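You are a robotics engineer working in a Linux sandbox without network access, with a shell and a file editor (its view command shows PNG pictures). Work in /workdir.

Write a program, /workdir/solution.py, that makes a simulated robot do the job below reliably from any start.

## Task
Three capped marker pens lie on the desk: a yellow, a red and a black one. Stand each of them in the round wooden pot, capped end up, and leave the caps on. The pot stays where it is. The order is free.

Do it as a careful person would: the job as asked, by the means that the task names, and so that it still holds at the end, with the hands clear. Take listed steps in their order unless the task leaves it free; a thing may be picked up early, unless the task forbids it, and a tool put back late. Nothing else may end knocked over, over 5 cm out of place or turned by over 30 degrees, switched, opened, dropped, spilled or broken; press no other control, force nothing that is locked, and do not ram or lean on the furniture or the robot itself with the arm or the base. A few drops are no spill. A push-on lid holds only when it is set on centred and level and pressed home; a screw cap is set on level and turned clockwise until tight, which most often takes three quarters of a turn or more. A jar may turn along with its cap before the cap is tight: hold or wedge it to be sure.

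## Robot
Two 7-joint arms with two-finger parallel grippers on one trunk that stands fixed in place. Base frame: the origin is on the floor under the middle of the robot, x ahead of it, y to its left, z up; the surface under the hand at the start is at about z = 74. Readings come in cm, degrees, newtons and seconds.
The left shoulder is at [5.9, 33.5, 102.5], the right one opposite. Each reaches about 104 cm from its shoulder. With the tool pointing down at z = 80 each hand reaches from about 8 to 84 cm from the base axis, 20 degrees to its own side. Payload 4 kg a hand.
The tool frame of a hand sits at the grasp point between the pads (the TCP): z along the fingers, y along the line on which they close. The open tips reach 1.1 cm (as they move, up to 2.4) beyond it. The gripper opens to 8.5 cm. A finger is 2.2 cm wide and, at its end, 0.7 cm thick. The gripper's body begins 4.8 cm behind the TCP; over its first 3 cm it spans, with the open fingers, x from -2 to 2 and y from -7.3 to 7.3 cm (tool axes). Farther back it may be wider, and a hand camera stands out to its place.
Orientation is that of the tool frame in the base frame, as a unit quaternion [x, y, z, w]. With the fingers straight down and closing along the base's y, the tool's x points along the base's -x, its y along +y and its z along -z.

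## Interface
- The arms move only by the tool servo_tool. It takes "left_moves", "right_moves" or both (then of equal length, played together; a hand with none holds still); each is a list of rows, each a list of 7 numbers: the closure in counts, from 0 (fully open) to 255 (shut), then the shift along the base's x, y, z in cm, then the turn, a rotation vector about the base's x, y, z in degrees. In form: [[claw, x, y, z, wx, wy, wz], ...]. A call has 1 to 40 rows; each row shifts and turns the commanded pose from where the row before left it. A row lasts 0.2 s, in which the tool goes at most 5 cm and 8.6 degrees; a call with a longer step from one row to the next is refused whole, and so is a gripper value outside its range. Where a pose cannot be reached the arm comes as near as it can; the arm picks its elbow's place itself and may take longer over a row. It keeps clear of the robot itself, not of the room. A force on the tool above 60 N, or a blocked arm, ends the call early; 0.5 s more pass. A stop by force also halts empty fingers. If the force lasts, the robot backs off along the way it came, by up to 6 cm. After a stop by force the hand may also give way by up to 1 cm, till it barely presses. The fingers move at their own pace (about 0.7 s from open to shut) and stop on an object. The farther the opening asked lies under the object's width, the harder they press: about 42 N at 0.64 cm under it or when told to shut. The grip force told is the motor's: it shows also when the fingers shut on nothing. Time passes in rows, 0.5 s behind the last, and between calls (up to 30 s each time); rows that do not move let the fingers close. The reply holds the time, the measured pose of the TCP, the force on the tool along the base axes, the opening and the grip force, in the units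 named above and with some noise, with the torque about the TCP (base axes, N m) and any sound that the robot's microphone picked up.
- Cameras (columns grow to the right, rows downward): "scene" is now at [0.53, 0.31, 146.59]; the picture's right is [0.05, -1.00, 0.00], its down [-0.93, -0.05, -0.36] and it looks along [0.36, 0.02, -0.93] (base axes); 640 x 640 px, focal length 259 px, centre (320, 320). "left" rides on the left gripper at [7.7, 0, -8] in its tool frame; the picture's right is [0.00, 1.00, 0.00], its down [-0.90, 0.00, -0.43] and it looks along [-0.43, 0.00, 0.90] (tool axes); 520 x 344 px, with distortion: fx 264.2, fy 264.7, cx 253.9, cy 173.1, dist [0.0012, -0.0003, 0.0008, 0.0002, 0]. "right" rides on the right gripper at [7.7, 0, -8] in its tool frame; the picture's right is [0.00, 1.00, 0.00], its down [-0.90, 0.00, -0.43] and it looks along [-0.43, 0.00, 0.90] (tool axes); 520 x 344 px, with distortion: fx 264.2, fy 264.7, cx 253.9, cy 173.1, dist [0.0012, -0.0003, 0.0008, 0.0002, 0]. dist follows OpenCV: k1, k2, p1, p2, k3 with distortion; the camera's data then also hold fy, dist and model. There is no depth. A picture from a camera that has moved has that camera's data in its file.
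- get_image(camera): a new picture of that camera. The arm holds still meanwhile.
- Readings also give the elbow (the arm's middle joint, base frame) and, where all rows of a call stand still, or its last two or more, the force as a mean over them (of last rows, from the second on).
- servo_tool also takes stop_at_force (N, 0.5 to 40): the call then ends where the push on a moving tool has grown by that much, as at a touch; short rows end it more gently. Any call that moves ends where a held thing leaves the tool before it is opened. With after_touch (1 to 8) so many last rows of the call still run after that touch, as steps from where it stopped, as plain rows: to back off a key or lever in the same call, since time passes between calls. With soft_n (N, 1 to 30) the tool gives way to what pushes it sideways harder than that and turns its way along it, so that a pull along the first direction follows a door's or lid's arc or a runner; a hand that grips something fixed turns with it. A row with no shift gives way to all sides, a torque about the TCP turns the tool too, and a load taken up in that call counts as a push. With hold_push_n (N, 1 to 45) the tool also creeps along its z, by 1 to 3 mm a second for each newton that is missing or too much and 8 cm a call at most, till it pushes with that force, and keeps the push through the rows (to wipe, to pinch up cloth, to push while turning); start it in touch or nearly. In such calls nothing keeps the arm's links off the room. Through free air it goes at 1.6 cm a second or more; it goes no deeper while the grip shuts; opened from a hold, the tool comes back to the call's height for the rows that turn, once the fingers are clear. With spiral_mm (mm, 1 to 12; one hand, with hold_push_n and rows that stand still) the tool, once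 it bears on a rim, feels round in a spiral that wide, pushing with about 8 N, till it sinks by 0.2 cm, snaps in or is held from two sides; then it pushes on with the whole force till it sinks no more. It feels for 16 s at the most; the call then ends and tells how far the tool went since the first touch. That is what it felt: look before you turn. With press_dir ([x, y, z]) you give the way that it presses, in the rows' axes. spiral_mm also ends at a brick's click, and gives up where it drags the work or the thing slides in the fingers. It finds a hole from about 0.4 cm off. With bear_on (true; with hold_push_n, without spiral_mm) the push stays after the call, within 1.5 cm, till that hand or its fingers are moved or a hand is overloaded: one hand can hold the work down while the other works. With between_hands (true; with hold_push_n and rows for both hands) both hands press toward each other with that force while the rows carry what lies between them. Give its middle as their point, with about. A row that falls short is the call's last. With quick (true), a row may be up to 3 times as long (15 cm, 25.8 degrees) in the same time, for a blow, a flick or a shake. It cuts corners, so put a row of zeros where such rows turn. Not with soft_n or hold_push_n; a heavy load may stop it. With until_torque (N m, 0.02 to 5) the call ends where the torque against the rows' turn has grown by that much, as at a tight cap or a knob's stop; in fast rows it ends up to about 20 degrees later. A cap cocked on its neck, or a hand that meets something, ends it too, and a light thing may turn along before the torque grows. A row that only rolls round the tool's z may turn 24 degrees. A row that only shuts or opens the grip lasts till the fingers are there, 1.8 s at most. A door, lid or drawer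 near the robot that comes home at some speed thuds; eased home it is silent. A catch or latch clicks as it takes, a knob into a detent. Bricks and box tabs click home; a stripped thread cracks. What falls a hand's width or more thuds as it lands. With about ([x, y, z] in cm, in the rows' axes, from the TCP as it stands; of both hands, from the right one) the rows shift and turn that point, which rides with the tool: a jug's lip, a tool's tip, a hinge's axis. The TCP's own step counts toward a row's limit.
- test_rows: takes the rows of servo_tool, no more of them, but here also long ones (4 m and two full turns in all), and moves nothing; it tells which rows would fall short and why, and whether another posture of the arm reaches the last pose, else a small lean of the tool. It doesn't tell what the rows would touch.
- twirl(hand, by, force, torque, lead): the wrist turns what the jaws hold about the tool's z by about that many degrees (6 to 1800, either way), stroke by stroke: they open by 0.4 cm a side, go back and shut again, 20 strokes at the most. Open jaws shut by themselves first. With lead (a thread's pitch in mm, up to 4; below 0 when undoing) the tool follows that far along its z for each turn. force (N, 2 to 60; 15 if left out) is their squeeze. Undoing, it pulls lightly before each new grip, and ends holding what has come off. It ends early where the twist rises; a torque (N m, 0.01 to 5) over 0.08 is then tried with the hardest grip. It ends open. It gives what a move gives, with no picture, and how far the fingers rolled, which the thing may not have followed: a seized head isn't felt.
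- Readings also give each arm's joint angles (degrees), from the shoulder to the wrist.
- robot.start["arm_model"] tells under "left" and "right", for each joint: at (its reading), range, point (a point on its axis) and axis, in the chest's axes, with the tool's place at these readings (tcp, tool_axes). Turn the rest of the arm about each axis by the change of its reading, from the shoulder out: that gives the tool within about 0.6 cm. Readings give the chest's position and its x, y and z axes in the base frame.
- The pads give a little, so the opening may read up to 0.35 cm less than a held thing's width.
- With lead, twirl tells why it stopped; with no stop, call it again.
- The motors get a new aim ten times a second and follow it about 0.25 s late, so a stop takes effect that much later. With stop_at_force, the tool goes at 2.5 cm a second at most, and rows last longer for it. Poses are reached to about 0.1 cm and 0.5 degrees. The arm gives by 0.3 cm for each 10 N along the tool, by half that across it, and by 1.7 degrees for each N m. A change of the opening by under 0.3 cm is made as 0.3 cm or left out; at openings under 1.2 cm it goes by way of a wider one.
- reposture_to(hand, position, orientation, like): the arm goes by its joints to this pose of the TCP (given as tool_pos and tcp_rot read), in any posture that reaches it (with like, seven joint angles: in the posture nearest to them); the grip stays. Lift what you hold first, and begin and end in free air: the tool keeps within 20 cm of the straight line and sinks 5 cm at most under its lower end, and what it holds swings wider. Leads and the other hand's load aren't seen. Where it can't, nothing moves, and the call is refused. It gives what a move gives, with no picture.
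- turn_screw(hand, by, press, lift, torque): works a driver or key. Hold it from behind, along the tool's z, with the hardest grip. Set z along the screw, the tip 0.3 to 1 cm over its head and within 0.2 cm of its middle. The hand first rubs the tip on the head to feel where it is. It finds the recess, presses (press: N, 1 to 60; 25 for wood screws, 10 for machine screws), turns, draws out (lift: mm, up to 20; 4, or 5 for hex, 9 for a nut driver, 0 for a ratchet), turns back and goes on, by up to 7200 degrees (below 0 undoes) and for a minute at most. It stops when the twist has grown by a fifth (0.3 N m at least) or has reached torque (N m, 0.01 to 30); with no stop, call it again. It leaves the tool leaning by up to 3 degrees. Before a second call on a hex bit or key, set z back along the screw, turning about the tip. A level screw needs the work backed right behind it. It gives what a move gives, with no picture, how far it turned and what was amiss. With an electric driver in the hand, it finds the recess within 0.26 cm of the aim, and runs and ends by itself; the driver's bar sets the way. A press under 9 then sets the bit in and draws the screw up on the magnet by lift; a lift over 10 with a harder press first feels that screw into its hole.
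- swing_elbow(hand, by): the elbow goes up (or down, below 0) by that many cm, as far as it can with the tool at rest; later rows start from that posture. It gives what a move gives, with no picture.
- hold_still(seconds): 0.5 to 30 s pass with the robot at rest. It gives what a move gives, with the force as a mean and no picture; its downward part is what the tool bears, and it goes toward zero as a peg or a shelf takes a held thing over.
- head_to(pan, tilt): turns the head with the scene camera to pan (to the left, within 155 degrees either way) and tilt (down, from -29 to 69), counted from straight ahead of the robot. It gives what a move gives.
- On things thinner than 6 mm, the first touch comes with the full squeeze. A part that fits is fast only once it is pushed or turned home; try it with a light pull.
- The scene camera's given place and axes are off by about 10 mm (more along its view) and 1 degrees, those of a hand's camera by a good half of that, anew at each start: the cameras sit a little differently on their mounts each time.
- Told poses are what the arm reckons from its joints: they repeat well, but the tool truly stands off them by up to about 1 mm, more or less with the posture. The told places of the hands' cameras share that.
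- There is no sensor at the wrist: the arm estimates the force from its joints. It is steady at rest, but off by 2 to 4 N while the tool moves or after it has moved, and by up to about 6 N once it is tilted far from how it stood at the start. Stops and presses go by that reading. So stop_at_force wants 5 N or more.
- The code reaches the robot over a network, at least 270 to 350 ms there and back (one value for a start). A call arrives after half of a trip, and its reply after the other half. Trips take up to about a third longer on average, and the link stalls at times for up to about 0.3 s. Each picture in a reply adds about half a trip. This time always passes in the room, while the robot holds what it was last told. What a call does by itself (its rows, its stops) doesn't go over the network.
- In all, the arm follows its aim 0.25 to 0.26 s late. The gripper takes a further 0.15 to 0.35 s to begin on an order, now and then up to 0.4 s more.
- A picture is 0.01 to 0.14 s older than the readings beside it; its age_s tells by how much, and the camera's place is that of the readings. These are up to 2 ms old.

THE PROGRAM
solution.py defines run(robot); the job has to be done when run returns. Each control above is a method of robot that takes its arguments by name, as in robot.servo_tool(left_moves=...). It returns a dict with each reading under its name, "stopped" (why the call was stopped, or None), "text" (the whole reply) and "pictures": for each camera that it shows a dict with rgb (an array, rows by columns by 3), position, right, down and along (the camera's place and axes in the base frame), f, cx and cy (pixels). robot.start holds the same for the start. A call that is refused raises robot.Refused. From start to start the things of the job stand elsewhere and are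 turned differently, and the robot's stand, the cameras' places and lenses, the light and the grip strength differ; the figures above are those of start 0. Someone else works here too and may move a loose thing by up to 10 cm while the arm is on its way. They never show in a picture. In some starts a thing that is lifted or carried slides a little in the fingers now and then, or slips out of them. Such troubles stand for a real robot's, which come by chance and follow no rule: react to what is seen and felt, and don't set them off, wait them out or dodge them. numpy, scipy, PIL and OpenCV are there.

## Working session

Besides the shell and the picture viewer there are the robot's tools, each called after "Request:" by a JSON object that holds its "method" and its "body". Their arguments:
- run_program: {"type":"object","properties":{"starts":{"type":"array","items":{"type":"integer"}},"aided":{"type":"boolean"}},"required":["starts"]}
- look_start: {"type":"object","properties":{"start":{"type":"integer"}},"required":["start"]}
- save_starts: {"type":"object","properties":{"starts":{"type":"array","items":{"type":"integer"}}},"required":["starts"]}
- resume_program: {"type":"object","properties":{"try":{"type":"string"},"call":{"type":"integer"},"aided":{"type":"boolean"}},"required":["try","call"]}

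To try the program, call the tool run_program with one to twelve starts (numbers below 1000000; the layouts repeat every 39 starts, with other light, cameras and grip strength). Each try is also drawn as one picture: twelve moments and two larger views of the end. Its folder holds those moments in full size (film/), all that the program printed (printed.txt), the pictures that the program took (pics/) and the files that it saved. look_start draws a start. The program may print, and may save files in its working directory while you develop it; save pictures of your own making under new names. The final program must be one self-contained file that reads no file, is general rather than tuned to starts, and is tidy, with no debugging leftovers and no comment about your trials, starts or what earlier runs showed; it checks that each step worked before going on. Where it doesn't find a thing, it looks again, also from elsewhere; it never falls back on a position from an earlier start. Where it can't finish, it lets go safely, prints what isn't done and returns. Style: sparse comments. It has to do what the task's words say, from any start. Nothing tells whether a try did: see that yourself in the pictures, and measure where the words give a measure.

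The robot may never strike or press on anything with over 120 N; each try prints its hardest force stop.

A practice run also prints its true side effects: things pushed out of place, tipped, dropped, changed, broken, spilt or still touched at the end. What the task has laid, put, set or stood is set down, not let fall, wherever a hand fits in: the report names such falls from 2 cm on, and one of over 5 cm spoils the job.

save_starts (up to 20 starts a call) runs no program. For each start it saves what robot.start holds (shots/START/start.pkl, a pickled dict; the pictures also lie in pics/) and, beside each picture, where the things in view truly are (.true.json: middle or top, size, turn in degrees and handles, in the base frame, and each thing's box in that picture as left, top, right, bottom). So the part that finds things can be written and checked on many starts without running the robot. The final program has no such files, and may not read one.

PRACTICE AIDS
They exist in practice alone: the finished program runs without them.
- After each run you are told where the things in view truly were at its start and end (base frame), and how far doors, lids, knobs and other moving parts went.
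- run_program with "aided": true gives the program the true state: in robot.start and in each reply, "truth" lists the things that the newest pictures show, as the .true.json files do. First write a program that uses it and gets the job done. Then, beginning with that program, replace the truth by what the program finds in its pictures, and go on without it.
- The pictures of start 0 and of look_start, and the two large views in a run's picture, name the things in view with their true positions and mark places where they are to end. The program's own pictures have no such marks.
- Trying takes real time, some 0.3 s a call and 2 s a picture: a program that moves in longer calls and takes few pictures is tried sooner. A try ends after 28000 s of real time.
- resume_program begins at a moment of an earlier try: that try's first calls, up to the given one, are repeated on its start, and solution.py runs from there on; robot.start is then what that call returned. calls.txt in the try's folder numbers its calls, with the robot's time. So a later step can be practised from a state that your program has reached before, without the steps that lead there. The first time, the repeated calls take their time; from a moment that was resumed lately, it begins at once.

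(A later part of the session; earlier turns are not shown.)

```bash
cd /workdir && cat src/c_world.py src/d_view.py src/e_find.py
```

```text
@dataclass
class Pen:
    """A pen by its tail end and the unit vector from there to its cap."""
    colour: str
    tail: np.ndarray
    axis: np.ndarray
    cap_seen: bool = True

    def at(self, distance):
        return self.tail + np.multiply.outer(distance, self.axis)

    @property
    def middle(self):
        return self.at(PEN_LENGTH / 2)

    def in_frame(self, pos, rot):
        return Pen(self.colour, (self.tail - pos) @ rot, self.axis @ rot)

    def from_frame(self, pos, rot):
        return Pen(self.colour, pos + rot @ self.tail, rot @ self.axis)

    def spheres(self):
        return np.c_[self.at(np.linspace(0.7, PEN_LENGTH - 0.7, PEN_SPHERES)), np.full(PEN_SPHERES, CAP_RADIUS)]

    def distance(self, points):
        along = np.clip((points - self.tail) @ self.axis, 0.5, PEN_LENGTH - 0.5)
        return np.linalg.norm(points - self.at(along), axis=-1) - CAP_RADIUS

    def reversed(self):
        return Pen(self.colour, self.at(PEN_LENGTH), -self.axis)

    def pointing_like(self, other):
        return self if self.axis @ other.axis >= 0 else self.reversed()

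    def away(self, other):
        return np.linalg.norm(self.middle - other.middle)

    def apart(self, other):
        ends = np.array([0.0, PEN_LENGTH])
        return np.linalg.norm(self.at(ends) - other.at(ends), axis=1).max()


def lying(colour, middle, angle):
    return Pen(colour, np.r_[middle[:2], PEN_Z] - heading(angle) * PEN_LENGTH / 2, heading(angle))


def hand_spheres(gap):
    """The hand and wrist as spheres (x, y, z, radius) in the tool frame; the first four are the fingertips."""
    half = gap / 2
    sided = [(-0.55, half + 0.5, 1.8, 0.6), (0.55, half + 0.5, 1.8, 0.6), (-0.45, half + 0.6, 0.6, 0.8),
             (0.45, half + 0.6, 0.6, 0.8), (0, half + 1.3, -1.0, 1.4), (0, half + 2.3, -2.6, 1.3),
             (0, half / 2 + 4.2, -4.5, 1.2), (0, 6.0, -6.4, 1.1), (-0.8, half + 0.8, -4.0, 1.4),
             (0.8, half + 0.8, -4.0, 1.4), (0, 2.4, -7.5, 2.4), (5.7, 3.0, -14.5, 2.2)]
    middle = [(0, 0, -11.8, 4.3), (0, 0, -15.5, 4.2), (0, 0, -20, 4.3), (0, 0, -25, 4.8), (0, 0, -31, 5.8),
              (-4.3, 0, -9.7, 2.3), (8.2, 0, -9.1, 2.1), (5.5, 0, -10.5, 1.5), (5.7, 0, -14.5, 2.2)]
    return np.array([(x, side * y, z, r) for x, y, z, r in sided for side in (-1, 1)] + middle, float)


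def carried(spheres, pos, rot):
    return np.c_[pos + spheres[:, :3] @ rot.T, spheres[:, 3]]


def from_cylinder(points, centre, radius, top):
    out = np.linalg.norm(points[..., :2] - centre[:2], axis=-1) - radius
    over = points[..., 2] - top
    return np.minimum(np.maximum(out, over), 0) + np.hypot(np.maximum(out, 0), np.maximum(over, 0))


class World:
    """What is known of the desk: the pot, the pens and a bound on the height of everything else."""

    def __init__(self):
        self.pot = None
        self.lying = {}
        self.potted = {}
        self.over_pot = set()
        self.failures = Counter()
        self.height, self.bare = np.full(GRID.shape[:2], TALLEST), np.zeros(GRID.shape[:2], bool)
        self.add_map(self.height, self.bare)

    def add_map(self, height, bare):
        self.height, self.bare = np.minimum(self.height, height), self.bare | bare
        self.front = GRID[np.argmax(self.bare.mean(axis=1) > 0.3), 0, 0] if bare.any() else NEAREST_FRONT
        solid = self.height[..., None] > np.arange(CELL, TALLEST + 10, CELL)
        solid[GRID[..., 0] > self.front + SHELF_DEPTH, int(UNDER_SHELF / CELL):] = True
        self.field = (ndimage.distance_transform_edt(~solid) - ndimage.distance_transform_edt(solid)) * CELL
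        self.inside = ndimage.distance_transform_edt(self.bare) * CELL

    def lookup(self, table, points):
        index = (points - GRID[0, 0] - UP * CELL)[..., :table.ndim] / CELL
        return ndimage.map_coordinates(table, np.moveaxis(index, -1, 0), order=1, mode="nearest")

    def has_room_for(self, pen):
        over = pen.at(np.linspace(1, PEN_LENGTH - 1, 7)) + UP
        return pen.middle[0] > self.front and np.median(self.lookup(self.field, over)) > -0.5

    def doubt(self, pen):
        """Note that a pen may lie about there and needs a close look."""
        self.lying[pen.colour] = replace(lying(pen.colour, pen.middle, bearing(pen.axis)), cap_seen=False)

    def put(self, pen):
        self.potted[pen.colour] = pen
        self.over_pot.add(pen.colour)

    def lose(self, pen):
        """Note where a pen that has left the fingers is to be looked for first."""
        if pen.tail[2] > POT_TOP or np.linalg.norm((pen.tail - self.pot)[:2]) < POT_RIM:
            self.put(Pen(pen.colour, np.r_[self.pot[:2], POT_FLOOR], UP))
        else:
            self.doubt(pen)

    def from_pot(self, points):
        if self.pot is None:
            return np.full(points.shape[:-1], 99.0)
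        return np.minimum(from_cylinder(points, self.pot, POT_BELLY, DESK + 6.5),
                          from_cylinder(points, self.pot, POT_RIM, POT_TOP))

    def clearance(self, spheres, skip=None, pot=True):
        """The least gap between spheres (last two axes) and all things but the desk and the pen `skip`."""
        points = spheres[..., :3]
        gap = self.lookup(self.field, points)
        if pot:
            gap = np.minimum(gap, self.from_pot(points))
        for pen in (*self.lying.values(), *self.potted.values()):
            if pen.colour != skip:
                gap = np.minimum(gap, pen.distance(points))
        return (gap - spheres[..., 3]).min(axis=-1)


class View:
    """A picture with its camera; `mount` is the camera's shift and turn from where it is said to be."""

    def __init__(self, picture, camera):
        self.camera = camera
        self.rgb = np.ascontiguousarray(picture["rgb"], dtype=np.uint8)
        self.focal = np.array([picture["f"], picture.get("fy", picture["f"])], float)
        self.centre = np.array([picture["cx"], picture["cy"]], float) - PIXEL_OFFSET
        if picture.get("dist") is not None:
            matrix = np.array([[self.focal[0], 0, self.centre[0]], [0, self.focal[1], self.centre[1]], [0, 0, 1]])
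            self.rgb = cv2.undistort(self.rgb, matrix, np.array(picture["dist"], float))
        self.told_pos = np.array(picture["position"], float)
        self.told_rot = Rotation.from_matrix(np.c_[picture["right"], picture["down"], picture["along"]]).as_matrix()
        self.clear = np.ones(self.rgb.shape[:2], np.uint8)
        self.compared = False
        self.place(np.zeros(6))

    def place(self, mount):
        self.pos = self.told_pos + self.told_rot @ mount[:3]
        self.rot = self.told_rot @ turn(mount[3:])

    def project(self, points):
        local = (points - self.pos) @ self.rot
        return self.centre + self.focal * local[..., :2] / np.maximum(local[..., 2:], 1e-3)

    def rays(self, pixels):
        flat = (np.asarray(pixels, float) - self.centre) / self.focal
        return unit(np.concatenate([flat, np.ones_like(flat[..., :1])], axis=-1) @ self.rot.T)

    def on_level(self, pixels, z):
        rays = self.rays(pixels)
        return self.pos + rays * ((z - self.pos[2]) / rays[..., 2:])

    def sample(self, image, points, interpolation=cv2.INTER_LINEAR):
        """An image of this view, read at a 2-D array of points in space."""
        pixels = np.clip(self.project(points), -9, 9999).astype(np.float32)
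        return cv2.remap(image, pixels, None, interpolation)

    def sees(self, points):
        return self.sample(self.clear, points, cv2.INTER_NEAREST) > 0

    def hide(self, margin):
        """Mark the parts of the picture that the robot itself covers."""
        self.clear = np.zeros(self.rgb.shape[:2], np.uint8)
        self.clear[2:-2, 2:-2] = 1
        ring = np.linspace(0, 2 * np.pi, 12, endpoint=False)
        for *centre, radius in self.body + [0, 0, 0, margin]:
            line = centre - self.pos
            if line @ self.rot[:, 2] > radius + 1.0:
                across = unit(np.cross(line, self.rot[:, 0]))
                rim = np.outer(np.cos(ring), across) + np.outer(np.sin(ring), np.cross(unit(line), across))
                cv2.fillConvexPoly(self.clear, self.project(centre + rim * radius * 1.15).astype(np.int32), 0)

    @cached_property
    def features(self):
        grey = cv2.cvtColor(self.rgb, cv2.COLOR_RGB2GRAY)
        points, looks = cv2.SIFT_create(contrastThreshold=0.015).detectAndCompute(grey, self.clear)
        return np.array([point.pt for point in points]) - 0.25, np.sqrt(looks / looks.sum(axis=1, keepdims=True))

    @cached_property
    def tones(self):
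        """For each pixel, how much it looks like each pen and like wood (0 to 1), and measures of its colour."""
        smooth = cv2.GaussianBlur(self.rgb.astype(np.float32), (0, 0), 0.5)
        red, green, blue = np.moveaxis(smooth, 2, 0)
        hue = (green - blue) / np.maximum(red - blue, 8)
        vivid = (red - np.minimum(green, blue)) / (red + 8)
        typical = (hue > 0.25) & (hue < 0.62) & (vivid > 0.45) & (red > 90)
        wood_hue, wood_light = (np.median(hue[typical]), np.median(red[typical])) if typical.any() else (0.4, 190.0)
        hue, light = hue - float(wood_hue), red / float(wood_light)
        return {"yellow": ramp(hue, 0.14, 0.26) * ramp(vivid, 0.42, 0.56) * ramp(light, 0.3, 0.45),
                "red": ramp(hue + float(wood_hue), 0.22, 0.1) * ramp(vivid, 0.42, 0.56) * ramp(light, 0.25, 0.4),
                "black": ramp(light, 0.62, 0.42) * ramp(vivid, 0.72, 0.55),
                "wood": ramp(np.abs(hue), 0.26, 0.18) * ramp(vivid + 0.2 * np.minimum(light, 1), 0.62, 0.72),
                "light": light, "vivid": vivid, "contrast": np.sqrt(smooth), "shade": np.log(green + 12),
                "warmth": np.log((red + 4) / (blue + 4))}


def meet(pos_a, rays_a, pos_b, rays_b):
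    """Where two bundles of rays come closest, and the angle in radians by which they miss."""
    cos = (rays_a * rays_b).sum(axis=-1)
    base = pos_b - pos_a
    on_a, on_b = (rays_a * base).sum(axis=-1), (rays_b * base).sum(axis=-1)
    spread = np.maximum(1 - cos ** 2, 1e-6)
    far_a, far_b = (on_a - cos * on_b) / spread, (cos * on_a - on_b) / spread
    miss = (np.cross(rays_a, rays_b) * base).sum(axis=-1) / np.sqrt(spread)
    middle = (pos_a + far_a[..., None] * rays_a + pos_b + far_b[..., None] * rays_b) / 2
    return middle, miss / np.maximum(np.hypot(far_a, far_b), 1.0)


def matches(one, other):
    """Pixels of two views that seem to show the same spots on or over the desk."""
    pairs = cv2.BFMatcher().knnMatch(one.features[1], other.features[1], k=2)
    index = np.array([(a.queryIdx, a.trainIdx) for a, b in pairs if a.distance < 0.8 * b.distance], int).reshape(-1, 2)
    here, there = one.features[0][index[:, 0]], other.features[0][index[:, 1]]
    spots, miss = meet(one.pos, one.rays(here), other.pos, other.rays(there))
    fair = (np.abs(miss) < 0.05) & (spots[:, 2] > DESK - 6) & (spots[:, 2] < DESK + 24)
    return one, here[fair], other, there[fair]


def calibrate(views, known, slack):
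    """The mount of one camera at which its views agree with each other and with views that are placed already."""
    pairs = [matches(view, other) for i, view in enumerate(views) for other in views[:i] + known]

    def misses(mount):
        for view in views:
            view.place(mount)
        angles = [meet(a.pos, a.rays(here), b.pos, b.rays(there))[1] for a, here, b, there in pairs]
        return np.r_[np.concatenate(angles) * 260, mount / slack * 0.3]

    mount = np.zeros(6)
    for scale in (3.0, 1.0, 0.5):
        mount = least_squares(misses, mount, loss="cauchy", f_scale=scale).x
    if (np.abs(misses(mount)) < 1).sum() < 40:
        raise Trouble(f"the {views[0].camera} camera sees too little to be calibrated")
    return mount


FINE = 0.25


def radii(reach, cell=FINE):
    span = np.arange(-int(reach / cell) - 1, int(reach / cell) + 2) * cell
    return np.hypot(*np.meshgrid(span, span))


def spread(image, mask):
    """The mean of an image under a mask, at every place."""
    return cv2.filter2D(np.float32(image), -1, np.float32(mask / mask.sum()), borderType=cv2.BORDER_CONSTANT)


def blend(layers, seen):
    return (np.array(layers) * seen).sum(axis=0) / np.maximum(np.sum(seen, axis=0), 1)


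def peak(score):
    return np.unravel_index(np.argmax(score), score.shape)


def desk_plane(z, cell=FINE):
    return level_grid(GRID[0, 0], GRID[-1, -1] + CELL, cell, z)


def spot_pot(views):
    """Where the pot is: the one round patch of wood whose grain crosses the desk's."""
    plane = desk_plane(DESK + 5.5)
    grain = []
    for view in views:
        shade = cv2.GaussianBlur(view.sample(view.tones["shade"], plane), (0, 0), 0.8)
        wood = cv2.erode(view.sample(view.tones["wood"], plane), np.ones((5, 5)))
        grain.append(ramp(np.abs(np.gradient(shade, axis=1)), 0.015, 0.06) * wood)
    grain = ramp(spread(blend(grain, [view.sees(plane) for view in views]), radii(1) <= 1), 0.1, 0.45)
    score = spread(grain, radii(6.5) <= 6.5) - 0.5 * spread(grain, np.abs(radii(10) - 9) <= 1)
    return fit_pot(views, plane[peak(score)]) if score.max() > 0.4 else None


def fit_pot(views, guess):
    """The middle of the pot's mouth, a dark disc in a lighter ring."""
    plane = level_grid(guess - 11, guess + 11, 0.1, POT_TOP - 2)
    seen = [view.sees(plane) for view in views]
    light = blend([np.minimum(view.sample(view.tones["light"], plane), 0.8) for view in views], seen)
    wood = blend([view.sample(view.tones["wood"], plane) for view in views], seen)
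    pens = blend([view.sample(view.tones["red"] + view.tones["yellow"], plane) for view in views], seen)
    radius = radii(5.2, 0.1)
    ring, throat = (radius > 4.0) & (radius < 5.2), (radius > 1.5) & (radius < 3.6)
    score = spread(light * wood + pens * 0.5, ring) - spread(light * (1 - pens) + pens * 0.5, throat)
    score[np.linalg.norm((plane - guess)[..., :2], axis=-1) > 5] = -1
    return np.r_[plane[peak(score)][:2], DESK] if score.max() > 0.1 else None


def pot_unmoved(before, now, pot):
    """Whether a later picture from the same place still shows the pot's grain where it was, as far as it shows it."""
    plane = level_grid(pot - 6, pot + 6, FINE, DESK + 5.5)
    seen = before.sees(plane) & now.sees(plane) & (np.linalg.norm((plane - pot)[..., :2], axis=-1) < 5.8)
    details = []
    for view in (before, now):
        shade = view.sample(view.tones["shade"], plane)
        details.append(cv2.GaussianBlur(shade, (0, 0), 1.0) - cv2.GaussianBlur(shade, (0, 0), 4.0))
        seen &= cv2.erode(view.sample(view.tones["wood"], plane), np.ones((3, 3))) > 0.5
    if (before.sees(plane) & now.sees(plane)).mean() < 0.25:
        return True
    return seen.sum() > 100 and np.corrcoef(details[0][seen], details[1][seen])[0, 1] > 0.45


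def behind_pot(pot, eye, points):
    hidden = np.zeros(points.shape[:-1], bool)
    if pot is not None:
        for z, radius in ((DESK + 2.5, POT_BELLY), (DESK + 6.0, POT_BELLY), (POT_TOP - 0.5, POT_RIM)):
            share = (z - points[..., 2:]) / (eye[2] - points[..., 2:] + 1e-6)
            off_axis = np.linalg.norm((points + share * (eye - points) - pot)[..., :2], axis=-1)
            hidden |= (share[..., 0] > 0) & (share[..., 0] < 1) & (off_axis < radius)
    return hidden


class Backdrop:
    """How the desk looks without the pens, so that the black one can be told from dark things under it."""
    cell = 0.125

    def __init__(self, views, world):
        plane = desk_plane(DESK + 0.25, self.cell)
        seen = [view.sees(plane) & ~behind_pot(world.pot, view.pos, plane) for view in views]
        for pen in world.lying.values():
            seen &= pen.distance(plane) > 0.6
        self.layers = {"known": np.any(seen, axis=0), "bare": world.lookup(world.inside, plane) > 0.5}
        for tone in ("shade", "warmth"):
            stack = np.where(seen, [view.sample(view.tones[tone], plane) for view in views], np.nan)
            stack -= np.nanmedian(stack - np.nanmedian(stack, axis=0), axis=(1, 2), keepdims=True)
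            self.layers[tone] = np.nan_to_num(np.nanmedian(stack, axis=0))

    def apply(self, view):
        """Off the bare desk, leave only that as black in a view which has turned lighter or greyer."""
        rows, columns = view.clear.shape
        spots = view.on_level(np.stack(np.meshgrid(np.arange(columns), np.arange(rows)), axis=-1), DESK + 0.25)
        index = np.float32(np.clip((spots - GRID[0, 0])[..., 1::-1] / self.cell, -9, 9999))
        before = {name: cv2.remap(np.float32(layer), index, None, cv2.INTER_LINEAR)
                  for name, layer in self.layers.items()}
        known, change = (before["known"] > 0.99) & (view.clear > 0), {}
        if view.compared or not known.any():
            return
        for tone in ("shade", "warmth"):
            rise = cv2.GaussianBlur(view.tones[tone] - before[tone], (0, 0), 1.0)
            rise = np.where(known, rise - np.median(rise[known]), 0)
            change[tone] = rise - (cv2.medianBlur(np.uint8(np.clip(rise * 100 + 128, 0, 255)), 61) / 100 - 1.28)
        new = np.float32(ramp(np.maximum(change["shade"], -0.7 * change["warmth"]), 0.06, 0.16))
        new = cv2.morphologyEx(new, cv2.MORPH_OPEN, np.ones((3, 3)))
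        view.tones["black"] = view.tones["black"] * np.maximum(new, np.maximum(before["bare"], ~known))
        view.compared = True


def strips(view, tone, pens, along, across):
    """A tone of the view, read along and across each of some pens, and the points of their axes where it was read."""
    tails, axes = (np.array([getattr(pen, name) for pen in pens])[:, None] for name in ("tail", "axis"))
    cos = np.abs((unit(tails + axes * PEN_LENGTH - view.pos) * axes).sum(axis=-1))
    end_face = CAP_RADIUS * cos / np.sqrt(1.05 - cos ** 2)
    spine = tails + (along + end_face * (along > PEN_LENGTH))[..., None] * axes
    points = spine[:, :, None] + across[:, None] * unit(np.cross(axes, spine - view.pos))[:, :, None]
    image = view.tones[tone]
    return view.sample(image, points.reshape(len(pens), -1, 3)).reshape(points.shape[:-1] + image.shape[2:]), spine


def likeness(views, pens, pot=None, start=0.0):
    """For each of some guesses at one pen, from -1 to 1, how well the views show it there, from `start` to its cap."""
    along = np.r_[-0.8, -0.4, np.linspace(start + 0.2, PEN_LENGTH - 0.2, 16), PEN_LENGTH + 0.4, PEN_LENGTH + 0.8]
    within = (along > 0) & (along < PEN_LENGTH)
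    weights = np.where(within, 1.0, 1.5) * ((along > 0) | (start == 0))
    total, count = 0.0, 0.0
    for view in views:
        tone, spine = strips(view, pens[0].colour, pens, along, np.array([-1.3, -0.95, -0.5, 0.0, 0.5, 0.95, 1.3]))
        core, flanks = tone[..., 2:5].mean(axis=-1), tone[..., [0, 1, 5, 6]].mean(axis=-1)
        seen = view.sees(spine) & ~behind_pot(pot, view.pos, spine)
        total += (np.where(within, core - flanks, -core) * weights * seen).sum(axis=1)
        count += (seen & within).sum(axis=1)
    return total / np.maximum(count, 9)


def spot_pens(views, colour, world, near=None):
    """(score, pen) for the bars of a colour that lie on the desk, best first; either end may be the cap."""
    plane = desk_plane(PEN_Z) if near is None else level_grid(near - 20, near + 20, FINE, PEN_Z)
    seen = [view.sees(plane) & ~behind_pot(world.pot, view.pos, plane) for view in views]
    tone, wood = (blend([view.sample(view.tones[name], plane) for view in views], seen) for name in (colour, "wood"))
    x, y = np.meshgrid(*[np.arange(-9, 9.01, FINE)] * 2, indexing="ij")
    angles, scores = np.arange(0, 180, 4), []
    for cos, sin, _ in map(heading, angles):
        along, across = np.abs(x * cos + y * sin), y * cos - x * sin
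        core, ends = (along < 6.8) & (np.abs(across) < 0.45), (np.abs(along - 8.2) < 0.7) & (np.abs(across) < 0.45)
        flanks = [(along < 6.8) & (np.abs(across - side) < 0.4) for side in (-1.5, 1.5)]
        score = spread(tone, core) - 0.5 * spread(tone, ends) - np.maximum(*(spread(tone, flank) for flank in flanks))
        if colour == "black" and not views[0].compared:
            score *= 0.3 + 0.7 * spread(wood, flanks[0] | flanks[1])
        scores.append(score)
    angles, score, found = angles[np.argmax(scores, axis=0)], np.max(scores, axis=0), []
    while score.max() > 0.1 and len(found) < 3:
        index = peak(score)
        pen = lying(colour, plane[index], angles[index])
        if world.has_room_for(pen):
            found.append((score[index], pen))
        score[pen.distance(plane) < 3] = 0
    return found


def settle(views, pen, pot):
    """The place near a guess where a lying pen matches the views best, and how well."""
    steps = np.stack(np.meshgrid(*[np.linspace(-1, 1, 5)] * 3), axis=-1).reshape(-1, 3)
    for reach in (0.8, 0.4, 0.2, 0.1):
        side, angle = np.cross(UP, pen.axis), bearing(pen.axis)
        pens = [lying(pen.colour, pen.middle + a * pen.axis + b * side / 2, angle + 4 * c) for a, b, c in steps * reach]
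        scores = likeness(views, pens, pot)
        a, b, c = np.average(steps, axis=0, weights=np.exp((scores - scores.max()) / 0.01)) * reach
        pen = lying(pen.colour, pen.middle + a * pen.axis + b * side / 2, angle + 4 * c)
    return pen, likeness(views, [pen], pot)[0]


def cap_step(view, pen, pot):
    """The step that both edges of a pen show where its cap should begin, less the one they show at the other end."""
    near, across = np.linspace(0.4, 3.0, 20), np.arange(0.36, 1.2, 0.04)
    along = np.r_[PEN_LENGTH - CAP_LENGTH + near, PEN_LENGTH - CAP_LENGTH - near, CAP_LENGTH - near, CAP_LENGTH + near]
    edges = []
    for side, name in product((-1, 1), ("contrast", "vivid" if pen.colour == "black" else pen.colour)):
        tone, spine = strips(view, name, [pen], along, side * across)
        profiles = tone.reshape(2, 2, len(near), len(across), -1).mean(axis=2, dtype=float)
        sharpness = np.linalg.norm(np.gradient(profiles, axis=2), axis=-1) ** 8 + 1e-30
        edges.append(sharpness @ across / sharpness.sum(axis=-1))
    one, other = np.reshape(edges, (2, 2, 2, 2)) @ [1, -1]
    step = np.maximum(one + other - np.maximum(np.abs(one - other) - 0.08, 0), 0).mean(axis=0)
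    step *= (view.sees(spine) & ~behind_pot(pot, view.pos, spine)).reshape(2, -1).all(axis=1)
    return step[0] - step[1]


def measure_pen(view, guess, world, reach):
    """A lying pen as a close view shows it, within reach of a guess; None if it is not there."""
    bars = [pen for score, pen in spot_pens([view], guess.colour, world, near=guess.middle) if score > 0.35]
    for pen in sorted((pen for pen in bars if pen.away(guess) < reach), key=guess.away):
        pen, score = settle([view], pen.pointing_like(guess), world.pot)
        on_wood = (world.lookup(world.inside, pen.spheres()[:, :3]) > 0.5).mean()
        if score > (0.4 + 0.25 * on_wood if pen.colour == "black" and view.compared else 0.55):
            step = cap_step(view, pen, world.pot)
            return replace(pen.reversed() if step < -0.07 else pen, cap_seen=abs(step) > 0.07)
    return None


def spot_potted(views, colour, pot):
    """The pen of a colour whose upper end stands out of the pot in two of the views, or None."""
    tops = [top for top in level_grid((-6.4, -6.4), (6.5, 6.5), 0.32, 0).reshape(-1, 3) if np.linalg.norm(top) < 6.5]
    pens = []
    for top, share in product(tops, (0.22, -0.4)):
        lean = top * (1 - share) / PEN_LENGTH
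        pens.append(Pen(colour, np.r_[(pot + top * share)[:2], POT_FLOOR + 0.2], lean + UP * np.sqrt(1 - lean @ lean)))
    each = np.sort([likeness([view], pens, start=PEN_LENGTH - CAP_LENGTH) for view in views], axis=0)
    scores = 0.4 * each[-1] + 0.6 * each[-2]
    return pens[np.argmax(scores)] if scores.max() > 0.58 else None


def spot_held(close, far, held, pos, rot, pot):
    """The pen in the tool frame, moved if the hand's camera shows clearly that it has slid or tipped in the fingers."""
    pinch = held.at(CAP_HOLD)
    guesses = [held]
    for tip, slide in product(np.arange(-40, 41, 2.0), np.arange(-1, 2.1, 0.5)):
        axis = turn([0, tip, 0]) @ held.axis
        guesses.append(Pen(held.colour, pinch - axis * (CAP_HOLD + slide), axis))
    pens = [guess.from_frame(pos, rot) for guess in guesses]
    scores = likeness([close], pens)
    if scores.max() < max(0.7, scores[0] + 0.2):
        return held
    scores += likeness([far], pens, pot) - [0.03 * guess.apart(held) for guess in guesses]
    return guesses[np.argmax(scores)]


def map_clutter(views, pot):
    """A bound on the height of what stands on the desk, and where the desk is bare.

    Space is free where some view looks through it at bare wood or at a pattern that lies flat.
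    """
    plane = desk_plane(DESK + 0.25)
    seen = np.array([view.sees(plane) & ~behind_pot(pot, view.pos, plane) for view in views])
    wood = seen & [view.sample(view.tones["wood"], plane) > 0.5 for view in views]
    glare = ~wood & [view.sample(view.tones["light"], plane) > 0.85 for view in views]
    under_pot = np.linalg.norm((plane - pot)[..., :2], axis=-1) < POT_BELLY + 1
    bare = under_pot | (wood.sum(axis=0) >= np.maximum(0.55 * (seen & ~glare).sum(axis=0), 1))
    labels = ndimage.label(ndimage.binary_opening(bare, radii(0.5) <= 0.5))[0]
    bare = labels == np.argmax(np.bincount(labels[labels > 0], minlength=1))
    bare = cv2.morphologyEx(np.uint8(bare), cv2.MORPH_CLOSE, np.uint8(radii(1.3) <= 1.3)) > 0
    front = np.argmax(bare.mean(axis=1) > 0.3)

    shades = [cv2.GaussianBlur(view.sample(view.tones["shade"], plane), (0, 0), 1.0) for view in views]
    details = [shade - cv2.GaussianBlur(shade, (0, 0), 3.0) for shade in shades]
    power = [cv2.GaussianBlur(detail ** 2, (0, 0), 4.0) + 2e-4 for detail in details]
    agreed = np.zeros((len(views), *bare.shape), int)
    for i, j in combinations(range(len(views)), 2):
        shared = cv2.GaussianBlur(details[i] * details[j], (0, 0), 4.0) / np.sqrt(power[i] * power[j])
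        agreed[[i, j]] += (shared > 0.8) & seen[i] & seen[j]

    levels = np.arange(0, TALLEST, CELL)
    empty = np.zeros((*GRID.shape[:2], len(levels)), bool)
    for view, wooden, votes in zip(views, wood, agreed):
        free = wooden & bare
        free[:front + 2] = True
        free = cv2.morphologyEx(np.uint8(free), cv2.MORPH_CLOSE, np.uint8(radii(0.5) <= 0.5))
        free |= cv2.erode(free | (votes >= 2), np.uint8(radii(1.5) <= 1.5))
        for i, level in enumerate(levels):
            hit = view.pos + (GRID - view.pos) * (view.pos[2] - DESK) / (view.pos[2] - DESK - level)
            index = np.float32((hit - GRID[0, 0])[..., 1::-1] / FINE)
            empty[..., i] |= cv2.remap(free, index, None, cv2.INTER_NEAREST) > 0
    empty[:front // 2 + 2] = empty[under_pot[::2, ::2]] = True
    height = np.where(empty, levels, TALLEST).min(axis=-1)
    slim = ndimage.grey_opening(height, footprint=radii(1.3, CELL) <= 1.3)
    height[(slim == 0) & (height <= 3)] = 0
    skirt = ndimage.grey_dilation(np.minimum(height, 4.0), footprint=radii(1.0, CELL) <= 1.0)
    beside = ndimage.grey_dilation(np.minimum(slim, 8.0), footprint=radii(3.0, CELL) <= 3.0)
    overhang = np.where(~empty & (levels < beside[..., None]), levels + CELL, 0).max(axis=-1)
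    return np.max([height, skirt, overhang], axis=0), bare[::2, ::2]
```

```bash
cd /workdir && cat src/f_plan.py src/g_move.py
```

```text
FINGER_TIP, FINGER_HALF = 2.35, 1.1
APPROACH_GAP, NARROW_GAP, RELEASE_GAP = 3.2, 2.3, 3.0
CAP_HOLD, CAP_GAP = 11.8, 1.44
SLANTS = (55, 62, 48, 68)
HOVER, HIGH_HOVER, LEEWAY = 5.0, 16.0, 1.5
LEAN, FOOT_OUT = 8.0, 1.1


@dataclass
class Grip:
    arm: "Arm"
    hold: float
    slant: float
    flip: bool = False
    gap: float = APPROACH_GAP
    cost: float = 0.0

    def key(self, pen):
        return pen.colour, self.arm.side, self.hold, self.slant, self.flip

    def pose(self, pen, world):
        """The tool pose that pinches a lying pen `hold` from its tail, the fingers at `slant` to its length.

        The hand leans over the cap end, or over the tail if flipped, with its camera on top.
        """
        sin, cos = np.sin(np.radians(self.slant)), np.cos(np.radians(self.slant))
        sense = -1 if self.flip else 1
        z, x = -cos * sense * pen.axis - sin * UP, -sin * sense * pen.axis + cos * UP
        rot = np.c_[x, np.cross(z, x), z]
        beside = pen.at(self.hold) + np.outer([-2.2, -1.3, 1.3, 2.2], rot[:, 1])
        lowest = 0.15 if world.lookup(world.inside, beside).min() > 0.3 else 0.33
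        depth = CAP_RADIUS - lowest
        back = depth * cos / sin
        ahead = min(depth * sin / max(cos, 1e-6), 2 * FINGER_HALF / sin - back)
        corner = pen.at(self.hold + sense * (ahead - back) / 2)
        corner[2] = DESK + lowest
        return corner - FINGER_TIP * z + FINGER_HALF * x, rot


@dataclass
class Stand:
    """How a pen goes into the pot: the bearing of the fingers and the side that the pen leans to."""
    toward: float
    side: float
    cost: float = 0.0

    def pose(self, held, pot):
        back = unit(np.array([0.0, 0.0, -1.0]) + held.axis * held.axis[2])
        in_tool = np.c_[held.axis, back, np.cross(held.axis, back)]
        behind = -heading(self.toward)
        rot = turn(heading(self.side + 90) * LEAN) @ np.c_[UP, behind, np.cross(UP, behind)] @ in_tool.T
        foot = np.array([pot[0], pot[1], POT_FLOOR + 0.1]) + heading(self.side) * FOOT_OUT
        return foot - rot @ held.tail, rot


def by_cost(plans, limit=np.inf):
    return sorted((plan for plan in plans if plan.cost < limit), key=lambda plan: plan.cost)


def tightness(gap, wanted):
    return (max(0.0, wanted - gap) / 0.6) ** 2


def reach_cost(arm, poses):
    """The cost of the best posture at the worst of the poses; infinite where one is out of reach."""
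    if any(np.linalg.norm(pos - 20 * rot[:, 2] - arm.other.rest[0]) < 22 for pos, rot in poses):
        return np.inf
    options = [arm.kin.postures(pos, rot) for pos, rot in poses]
    return max(option[0][0] if option else np.inf for option in options)


def grip_cost(world, grip, pen, least):
    pos, rot = grip.pose(pen, world)
    spheres = carried(hand_spheres(grip.gap), pos, rot)
    gap = min(world.clearance(spheres[4:], pen.colour), world.clearance(spheres[:4], pen.colour) + 0.7,
              world.clearance(spheres + np.r_[UP * HIGH_HOVER, 0], pen.colour) - 0.5)
    if gap < least:
        return np.inf
    return (tightness(gap, 1.8) + reach_cost(grip.arm, [(pos, rot), (pos + UP * HIGH_HOVER, rot)])
            + grip.arm.reluctance + 3 * world.failures[grip.key(pen)])


def entry_height(world):
    """How far a pen is raised from the pot's floor to pass over the rim and the other pens."""
    return max([POT_TOP] + [pen.at(PEN_LENGTH)[2] for pen in world.potted.values()]) + 2.5 - POT_FLOOR


def plan_stands(world, arm, held):
    """Ways to stand the held pen in the pot, best first."""
    hand = hand_spheres(RELEASE_GAP)
    others = list(world.potted.values())
    best = {}
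    for toward, offset in product(arm.kin.outward * -np.arange(15, 136, 15), np.arange(-120, 121, 20)):
        stand = Stand(toward, toward + offset)
        pos, rot = stand.pose(held, world.pot)
        gap = min(world.clearance(carried(hand[4:], pos, rot), held.colour),
                  world.clearance(carried(hand[:4], pos, rot), held.colour, pot=False))
        shaft = held.from_frame(pos, rot).at(np.linspace(1, PEN_LENGTH, 8))
        crowding = sum(tightness(pen.distance(shaft).min() - BODY_RADIUS, 0.3) for pen in others)
        stand.cost = tightness(gap, 1.2) + crowding + (0 if others else (offset / 40) ** 2)
        stand.cost += ((abs(toward) - 80) / 40) ** 2
        stand.cost += 2 * world.failures[held.colour, toward, stand.side]
        best[toward] = by_cost([stand, best.get(toward, stand)])[0]
    for stand in best.values():
        pos, rot = stand.pose(held, world.pot)
        stand.cost += reach_cost(arm, [(pos, rot), (pos + UP * entry_height(world), rot)])
    return by_cost(best.values(), 30)


def plan_turn(world, arm, stand):
    """A place to slide the held pen to, and poses, best first, to turn it upright to from there.

    Both are chosen so that the pen stays low, over bare desk and away from its edge. None if out of reach.
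    """
    pos, rot = stand.pose(arm.held, world.pot)
    (here, axes), joints = arm.pose, arm.reading("joint angles")
    postures = np.linspace(joints, arm.kin.postures(pos, rot, joints)[0][1], 13)
    shapes = np.array([carried(arm.shape(), 0, arm.kin.forward(posture)[1]) for posture in postures])

    def swept(spheres, starts, ends):
        way = np.linspace(starts, ends, len(shapes), axis=-2)
        return spheres + (way @ np.eye(3, 4))[..., None, :]

    starts = here + np.array(list(product(range(-6, 13, 3), range(-12, 13, 3), (1.0, 3.0))))
    gaps = world.clearance(swept(shapes[0], here, starts), arm.held.colour)
    starts = starts[gaps.min(axis=1) > min(1.0, gaps[0, 0] - 0.3), None]
    drifts = np.array(list(product((0, 5), (-10, -5, 0, 6, 14), (1.5, 5, 13))))
    ends = starts * [1, 1, 0] + drifts + UP * pos[2]
    turning = swept(shapes, starts, ends)
    gaps = world.clearance(turning[:, :, 1:], arm.held.colour).min(axis=-1)
    pens = turning[..., -PEN_SPHERES:, :3]
    edge = pens[..., 0].min(axis=-1) - world.front
    costs = ((starts - here) ** 2 @ [1, 1, 10] / 12 ** 2 + drifts ** 2 @ [1, 1, 0] / 16 ** 2 + drifts[:, 2] / 3
             + (np.maximum(0, np.linspace(11, 15, len(shapes)) - edge) ** 2).mean(axis=-1) / 3 ** 2
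             + 3 * (world.lookup(world.inside, pens[:, :, 0]) < 2).mean(axis=-1)
             + (np.maximum(0, 2.3 - gaps) / 0.4) ** 2)
    for i in np.argsort(costs.min(axis=1)):
        options = [(end, rot) for end in ends[i, np.argsort(costs[i])]]
        if reach_cost(arm, [(starts[i, 0], axes), options[0]]) < 6:
            return starts[i, 0], options
    return None


def stand_costs(world, arms, colour):
    """For each arm and slant, the cost of standing a pen that is held like that."""
    sample = lying(colour, world.pot, 0)
    costs = {}
    for arm, slant in product(arms, SLANTS):
        held = sample.in_frame(*Grip(arm, CAP_HOLD, slant).pose(sample, world))
        stands = plan_stands(world, arm, held)
        if stands:
            costs[arm, slant] = stands[0].cost + ((slant - SLANTS[0]) / 12) ** 2
    return costs


def plan_cap_grips(world, pen, standing, least=0.7):
    """Slanted grips on the cap, from which the pen can go straight into the pot, best first."""
    grips = [Grip(arm, CAP_HOLD, slant, cost=cost) for (arm, slant), cost in standing.items()]
    for grip in grips:
        grip.cost += grip_cost(world, grip, pen, least)
    return by_cost(grips)


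def plan_body_grips(world, pen, arms, least=-0.3):
    """Grips that serve to shift a pen on the desk, best first."""
    grips = [Grip(*choice) for choice in product(arms, (7, 4.5, 9, 2, 12, 1, 13), (90, 72, 55, 42), (False, True),
                                                 (APPROACH_GAP, NARROW_GAP))]
    for grip in grips:
        grip.cost = ((grip.hold - 7) / 3) ** 2 + ((90 - grip.slant) / 35) ** 2 + 4 * (APPROACH_GAP - grip.gap)
        grip.cost += grip_cost(world, grip, pen, least)
    return by_cost(grips)


def clear_places(world, pen, arm):
    """(cost, pen) for places near a pen where it can lie on bare desk with room to take it by its cap, best first."""
    offsets = level_grid((-20, -20), (20.1, 20.1), 2.0, 0.0).reshape(-1, 3)
    moves = np.c_[offsets, np.zeros(len(offsets))][:, None]
    places = []
    for spin in range(-180, 180, 15):
        turned = lying(pen.colour, pen.middle, bearing(pen.axis) + spin)
        body = turned.spheres() + moves
        hand = carried(hand_spheres(APPROACH_GAP), *Grip(arm, CAP_HOLD, SLANTS[0]).pose(turned, world)) + moves
        gap = np.minimum(world.clearance(body, pen.colour), world.clearance(hand, pen.colour))
        edge, depth = body[..., 0].min(axis=1) - world.front, body[..., 0].max(axis=1) - world.front
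        fine = (gap > 1.2) & (edge > 4) & (depth < 28) & (world.lookup(world.inside, body[..., :3]).min(axis=1) > 2.2)
        swing = world.from_pot(turned.at(CAP_HOLD) + offsets)
        cost = ((offsets ** 2).sum(axis=1) / 12 ** 2 + (spin / 70) ** 2 + (np.maximum(0, 3 - gap) / 1.2) ** 2
                + (np.maximum(0, 10 - edge) / 4) ** 2 + (np.maximum(0, depth - 22) / 4) ** 2
                + np.minimum((np.maximum(0, 17 - swing) / 4) ** 2, 1.5))
        places += [(cost[i], Pen(pen.colour, turned.tail + offsets[i], turned.axis)) for i in np.flatnonzero(fine)]
    return sorted(places, key=lambda entry: entry[0])


def plan_shift(world, pen, arms, standing):
    """(cost, grip, place) for moving a pen to where it can then be taken by its cap."""
    grips = plan_body_grips(world, pen, arms)
    best = (np.inf, None, None)
    for cost, place in clear_places(world, pen, arms[0])[:400] if grips else []:
        if cost + grips[0].cost + min(standing.values(), default=0) > best[0]:
            break
        for then in plan_cap_grips(world, place, standing, least=1.2)[:1]:
            for grip in grips[:8]:
                total = cost + then.cost + grip.cost
                if total < best[0]:
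                    total += shift_cost(world, grip, pen, place)
                    best = min(best, (total, grip, place), key=lambda entry: entry[0])
    return best


def shift_cost(world, grip, pen, place):
    """The cost of carrying a pen just above the desk to a place; infinite where that cannot be done."""
    spin, way = wrap(bearing(place.axis) - bearing(pen.axis)), place.middle - pen.middle
    steps = [lying(pen.colour, pen.middle + share * way, bearing(pen.axis) + share * spin)
             for share in np.linspace(0, 1, 13)]
    poses = [grip.pose(step, world) for step in steps]
    hand = hand_spheres(grip.gap)
    swept = np.array([np.vstack([carried(hand, *pose), step.spheres()]) for pose, step in zip(poses, steps)])
    gaps = world.clearance(swept + np.r_[UP, 0], pen.colour)
    if gaps.min() < min(1.0, gaps[0] - 0.1):
        return np.inf
    joints, worst = None, 0.0
    for pos, rot in poses[::3]:
        options = grip.arm.kin.postures(pos, rot, joints)
        if not options or (joints is not None and np.abs(options[0][1] - joints).max() > 90):
            return np.inf
        worst, joints = max(worst, options[0][0]), options[0][1]
    return worst + tightness(gaps[-1], 2.0)


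class Link:
    """The robot's controls, with the latest readings kept."""

    def __init__(self, robot):
        self.robot = robot
        self.state = dict(robot.start)

    def call(self, name, **arguments):
        try:
            reply = getattr(self.robot, name)(**arguments)
        except self.robot.Refused as error:
            raise Refusal(str(error)) from error
        self.state.update(reply)
        return reply


class Arm:
    """One arm's moves, each of them checked."""

    def __init__(self, link, world, side, reluctance):
        self.link, self.world, self.side, self.reluctance = link, world, side, reluctance
        self.kin = Kinematics(link.state, side)
        self.rest = np.array([38.0, self.kin.outward * 42, DESK + 35]), attitude(0, self.kin.outward * 20)
        self.gap_asked = OPEN_GAP
        self.other = None
        self.held = None

    def reading(self, name):
        return np.array(self.link.state[f"{self.side}_{name}"], float)

    @property
    def pose(self):
        return self.reading("tool_pos"), Rotation.from_quat(self.reading("tcp_rot")).as_matrix()

    @property
    def holding(self):
        return 0.95 < self.reading("finger_gap") < 1.9 and self.reading("grip_force") > 8

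    def shape(self):
        hand = hand_spheres(max(float(self.reading("finger_gap")), 1.6))
        return hand if self.held is None else np.vstack([hand, self.held.spheres()])

    def body(self):
        shoulder, elbow, wrist = self.kin.forward(self.reading("joint angles"))[2][1::2]
        links = np.vstack([np.linspace(shoulder, elbow, 9), np.linspace(elbow, wrist, 7)])
        hand = carried(hand_spheres(float(self.reading("finger_gap"))), *self.pose)
        return np.vstack([hand, np.c_[links, np.full(len(links), 5.5)]])

    def rows(self, steps):
        claw = int(np.clip(round((OPEN_GAP - self.gap_asked) / GAP_PER_COUNT), 0, 255))
        return {f"{self.side}_moves": [[claw, *map(float, step)] for step in steps]}

    def fingers(self, gap):
        if gap != self.gap_asked:
            self.gap_asked = gap
            self.link.call("servo_tool", **self.rows(np.zeros((1, 6))))

    def release(self, gap):
        pen, self.held = self.held.from_frame(*self.pose), None
        self.fingers(gap)
        return pen

    def check_load(self):
        if self.held is not None and not self.holding:
            pen, self.held = self.held.from_frame(*self.pose), None
            self.world.lose(pen)
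            raise Trouble(f"the {pen.colour} pen slipped out of the fingers")

    def check_arrival(self, stopped, pos):
        self.check_load()
        if stopped or np.linalg.norm(self.pose[0] - pos) > 1.0:
            raise Trouble(f"the {self.side} arm fell short: {stopped or 'out of reach'}")

    def line(self, pos, rot=None, step=2.0):
        start, axes = self.pose
        move = np.r_[pos - start, turn_between(axes, axes if rot is None else rot)]
        count = int(np.clip(np.ceil(max(np.linalg.norm(move[:3]) / step, np.linalg.norm(move[3:]) / 6)), 1, 40))
        return [move / count] * count

    def reaches(self, steps):
        return "fall short" not in self.link.call("test_rows", **self.rows(steps))["text"]

    def glide(self, pos, rot=None, step=2.0, feel=None):
        """Go in a straight line. With `feel` (N) the move ends at a touch; tells whether it did."""
        guard = {"stop_at_force": feel} if feel else {}
        stopped = self.link.call("servo_tool", **self.rows(self.line(pos, rot, step)), **guard)["stopped"]
        if stopped and feel:
            self.check_load()
            return True
        self.check_arrival(stopped, pos)
        return False

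    def lower(self, pos, rot, step, feel, expected=-np.inf):
        """Go down to a pose or a touch, and tell whether it touched; above `expected`, a touch has to repeat."""
        level = np.inf
        while self.glide(pos, rot, step, feel):
            if self.pose[0][2] > level - 0.2 or self.pose[0][2] < expected:
                return True
            level = self.pose[0][2]
        return False

    def gaps(self, start, end):
        """The clearance along the way from one posture to another."""
        shape, count = self.shape(), int(np.abs(end - start).max() / 2.5) + 3
        swept = np.array([carried(shape, *self.kin.forward(joints)[:2]) for joints in np.linspace(start, end, count)])
        gap = self.world.clearance(swept, self.held and self.held.colour)
        gap = np.minimum(gap, (swept[..., 2] - swept[..., 3]).min(axis=1) - DESK)
        other = carried(self.other.shape(), *self.other.pose)
        apart = np.linalg.norm(swept[:, :, None, :3] - other[:, :3], axis=-1) - swept[:, :, None, 3] - other[:, 3]
        gap = np.minimum(gap, apart.min(axis=(1, 2)) - 2)
        if self.held is not None:
            gap = np.minimum(gap, swept[:, -PEN_SPHERES // 2, 0] - self.world.front - 4)
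        return gap

    def passes(self, start, end, wanted=LEEWAY):
        """Whether the tool goes fairly straight from one posture to another, and clear of everything."""
        path = np.array([self.kin.forward(joints)[0] for joints in np.linspace(start, end, 7)])
        bow = np.linalg.norm(path - np.linspace(path[0], path[-1], 7), axis=1).max()
        return bow < 8 and path[:, 2].min() > path[[0, -1], 2].min() - 3 and self.gaps(start, end).min() >= wanted

    def route(self, start, end):
        """Postures that lead clear of everything from `start` to `end`, over the lowest way that serves."""
        direct = self.gaps(start, end)
        wanted = min(LEEWAY, direct[0] - 0.2, direct[-1] - 0.2)
        if self.passes(start, end, wanted):
            return [start, end]
        postures = np.linspace(start, end, 7)
        poses = [self.kin.forward(joints)[:2] for joints in postures]
        line = np.linspace(poses[0][0], poses[-1][0], 7)
        hanging = np.array([0.0 if self.held is None else max(0.0, -rot[2] @ self.held.tail) for _, rot in poses])
        for level in (line[:, 2] - hanging)[[0, -1]].max() + np.array([0.0, 2.0, 4.0, 8.0, 14.0, 22.0]):
            raised = [self.kin.refine(joints, np.r_[pos[:2], level + drop], rot)
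                      for joints, pos, drop, (_, rot) in zip(postures, line, hanging, poses)]
            stops = [start, *(joints for joints in raised if joints is not None and self.kin.room(joints) > 3), end]
            way = [0]
            while way[-1] is not None and way[-1] < len(stops) - 1:
                onward = range(len(stops) - 1, way[-1], -1)
                way.append(next((i for i in onward if self.passes(stops[way[-1]], stops[i], wanted)), None))
            if way[-1] is not None:
                return [stops[i] for i in way]
        return None

    def swing(self, start, end):
        """Go by the joints to a posture; tells whether the robot would."""
        pos, rot = self.kin.forward(end)[:2]
        try:
            reply = self.link.call("reposture_to", hand=self.side, position=pos.tolist(), like=end.tolist(),
                                   orientation=Rotation.from_matrix(rot).as_quat().tolist())
        except Refusal:
            return False
        self.check_arrival(reply["stopped"], pos)
        return True

    def steer(self, start, end):
        """Lead the tool along the way that it takes between two postures; tells whether that is in reach."""
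        for count in (5, 10, 15, 20, 25, 30, 35, 40):
            poses = [self.pose] + [self.kin.forward(joints)[:2] for joints in np.linspace(start, end, count + 1)[1:]]
            steps = np.array([np.r_[b[0] - a[0], turn_between(a[1], b[1])] for a, b in zip(poses, poses[1:])])
            longest = np.linalg.norm(steps.reshape(-1, 2, 3), axis=2).max(axis=0)
            if (longest < (2.0, 6.0)).all():
                break
        if (longest > (4.5, 8.4)).any() or not self.reaches(steps):
            return False
        self.check_arrival(self.link.call("servo_tool", **self.rows(steps))["stopped"], poses[-1][0])
        return True

    def travel(self, pos, rot):
        """Go through free air to a pose, in a posture that leaves the joints some room."""
        means = (self.swing, self.steer) if self.held is None else (self.steer, self.swing)
        for choice in range(4):
            start = self.reading("joint angles")
            options = self.kin.postures(pos, rot, start)
            end = self.kin.refine(options[choice][1], pos, rot) if choice < len(options) else None
            way = None if end is None else self.route(start, end)
            if way and all(any(go(a, b) for go in means) for a, b in zip(way, way[1:])):
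                return
        raise NoWay(f"the {self.side} arm finds no clear way")

    def travel_to_any(self, poses):
        for pos, rot in poses[:5]:
            with suppress(NoWay):
                self.travel(pos, rot)
                return
        raise NoWay(f"the {self.side} arm finds no clear way")

    def rise(self, height):
        pos = self.pose[0]
        if pos[2] < height:
            self.glide(np.r_[pos[:2], height])

    def park(self):
        if np.linalg.norm(self.pose[0] - self.rest[0]) > 1:
            self.travel(*self.rest)
```

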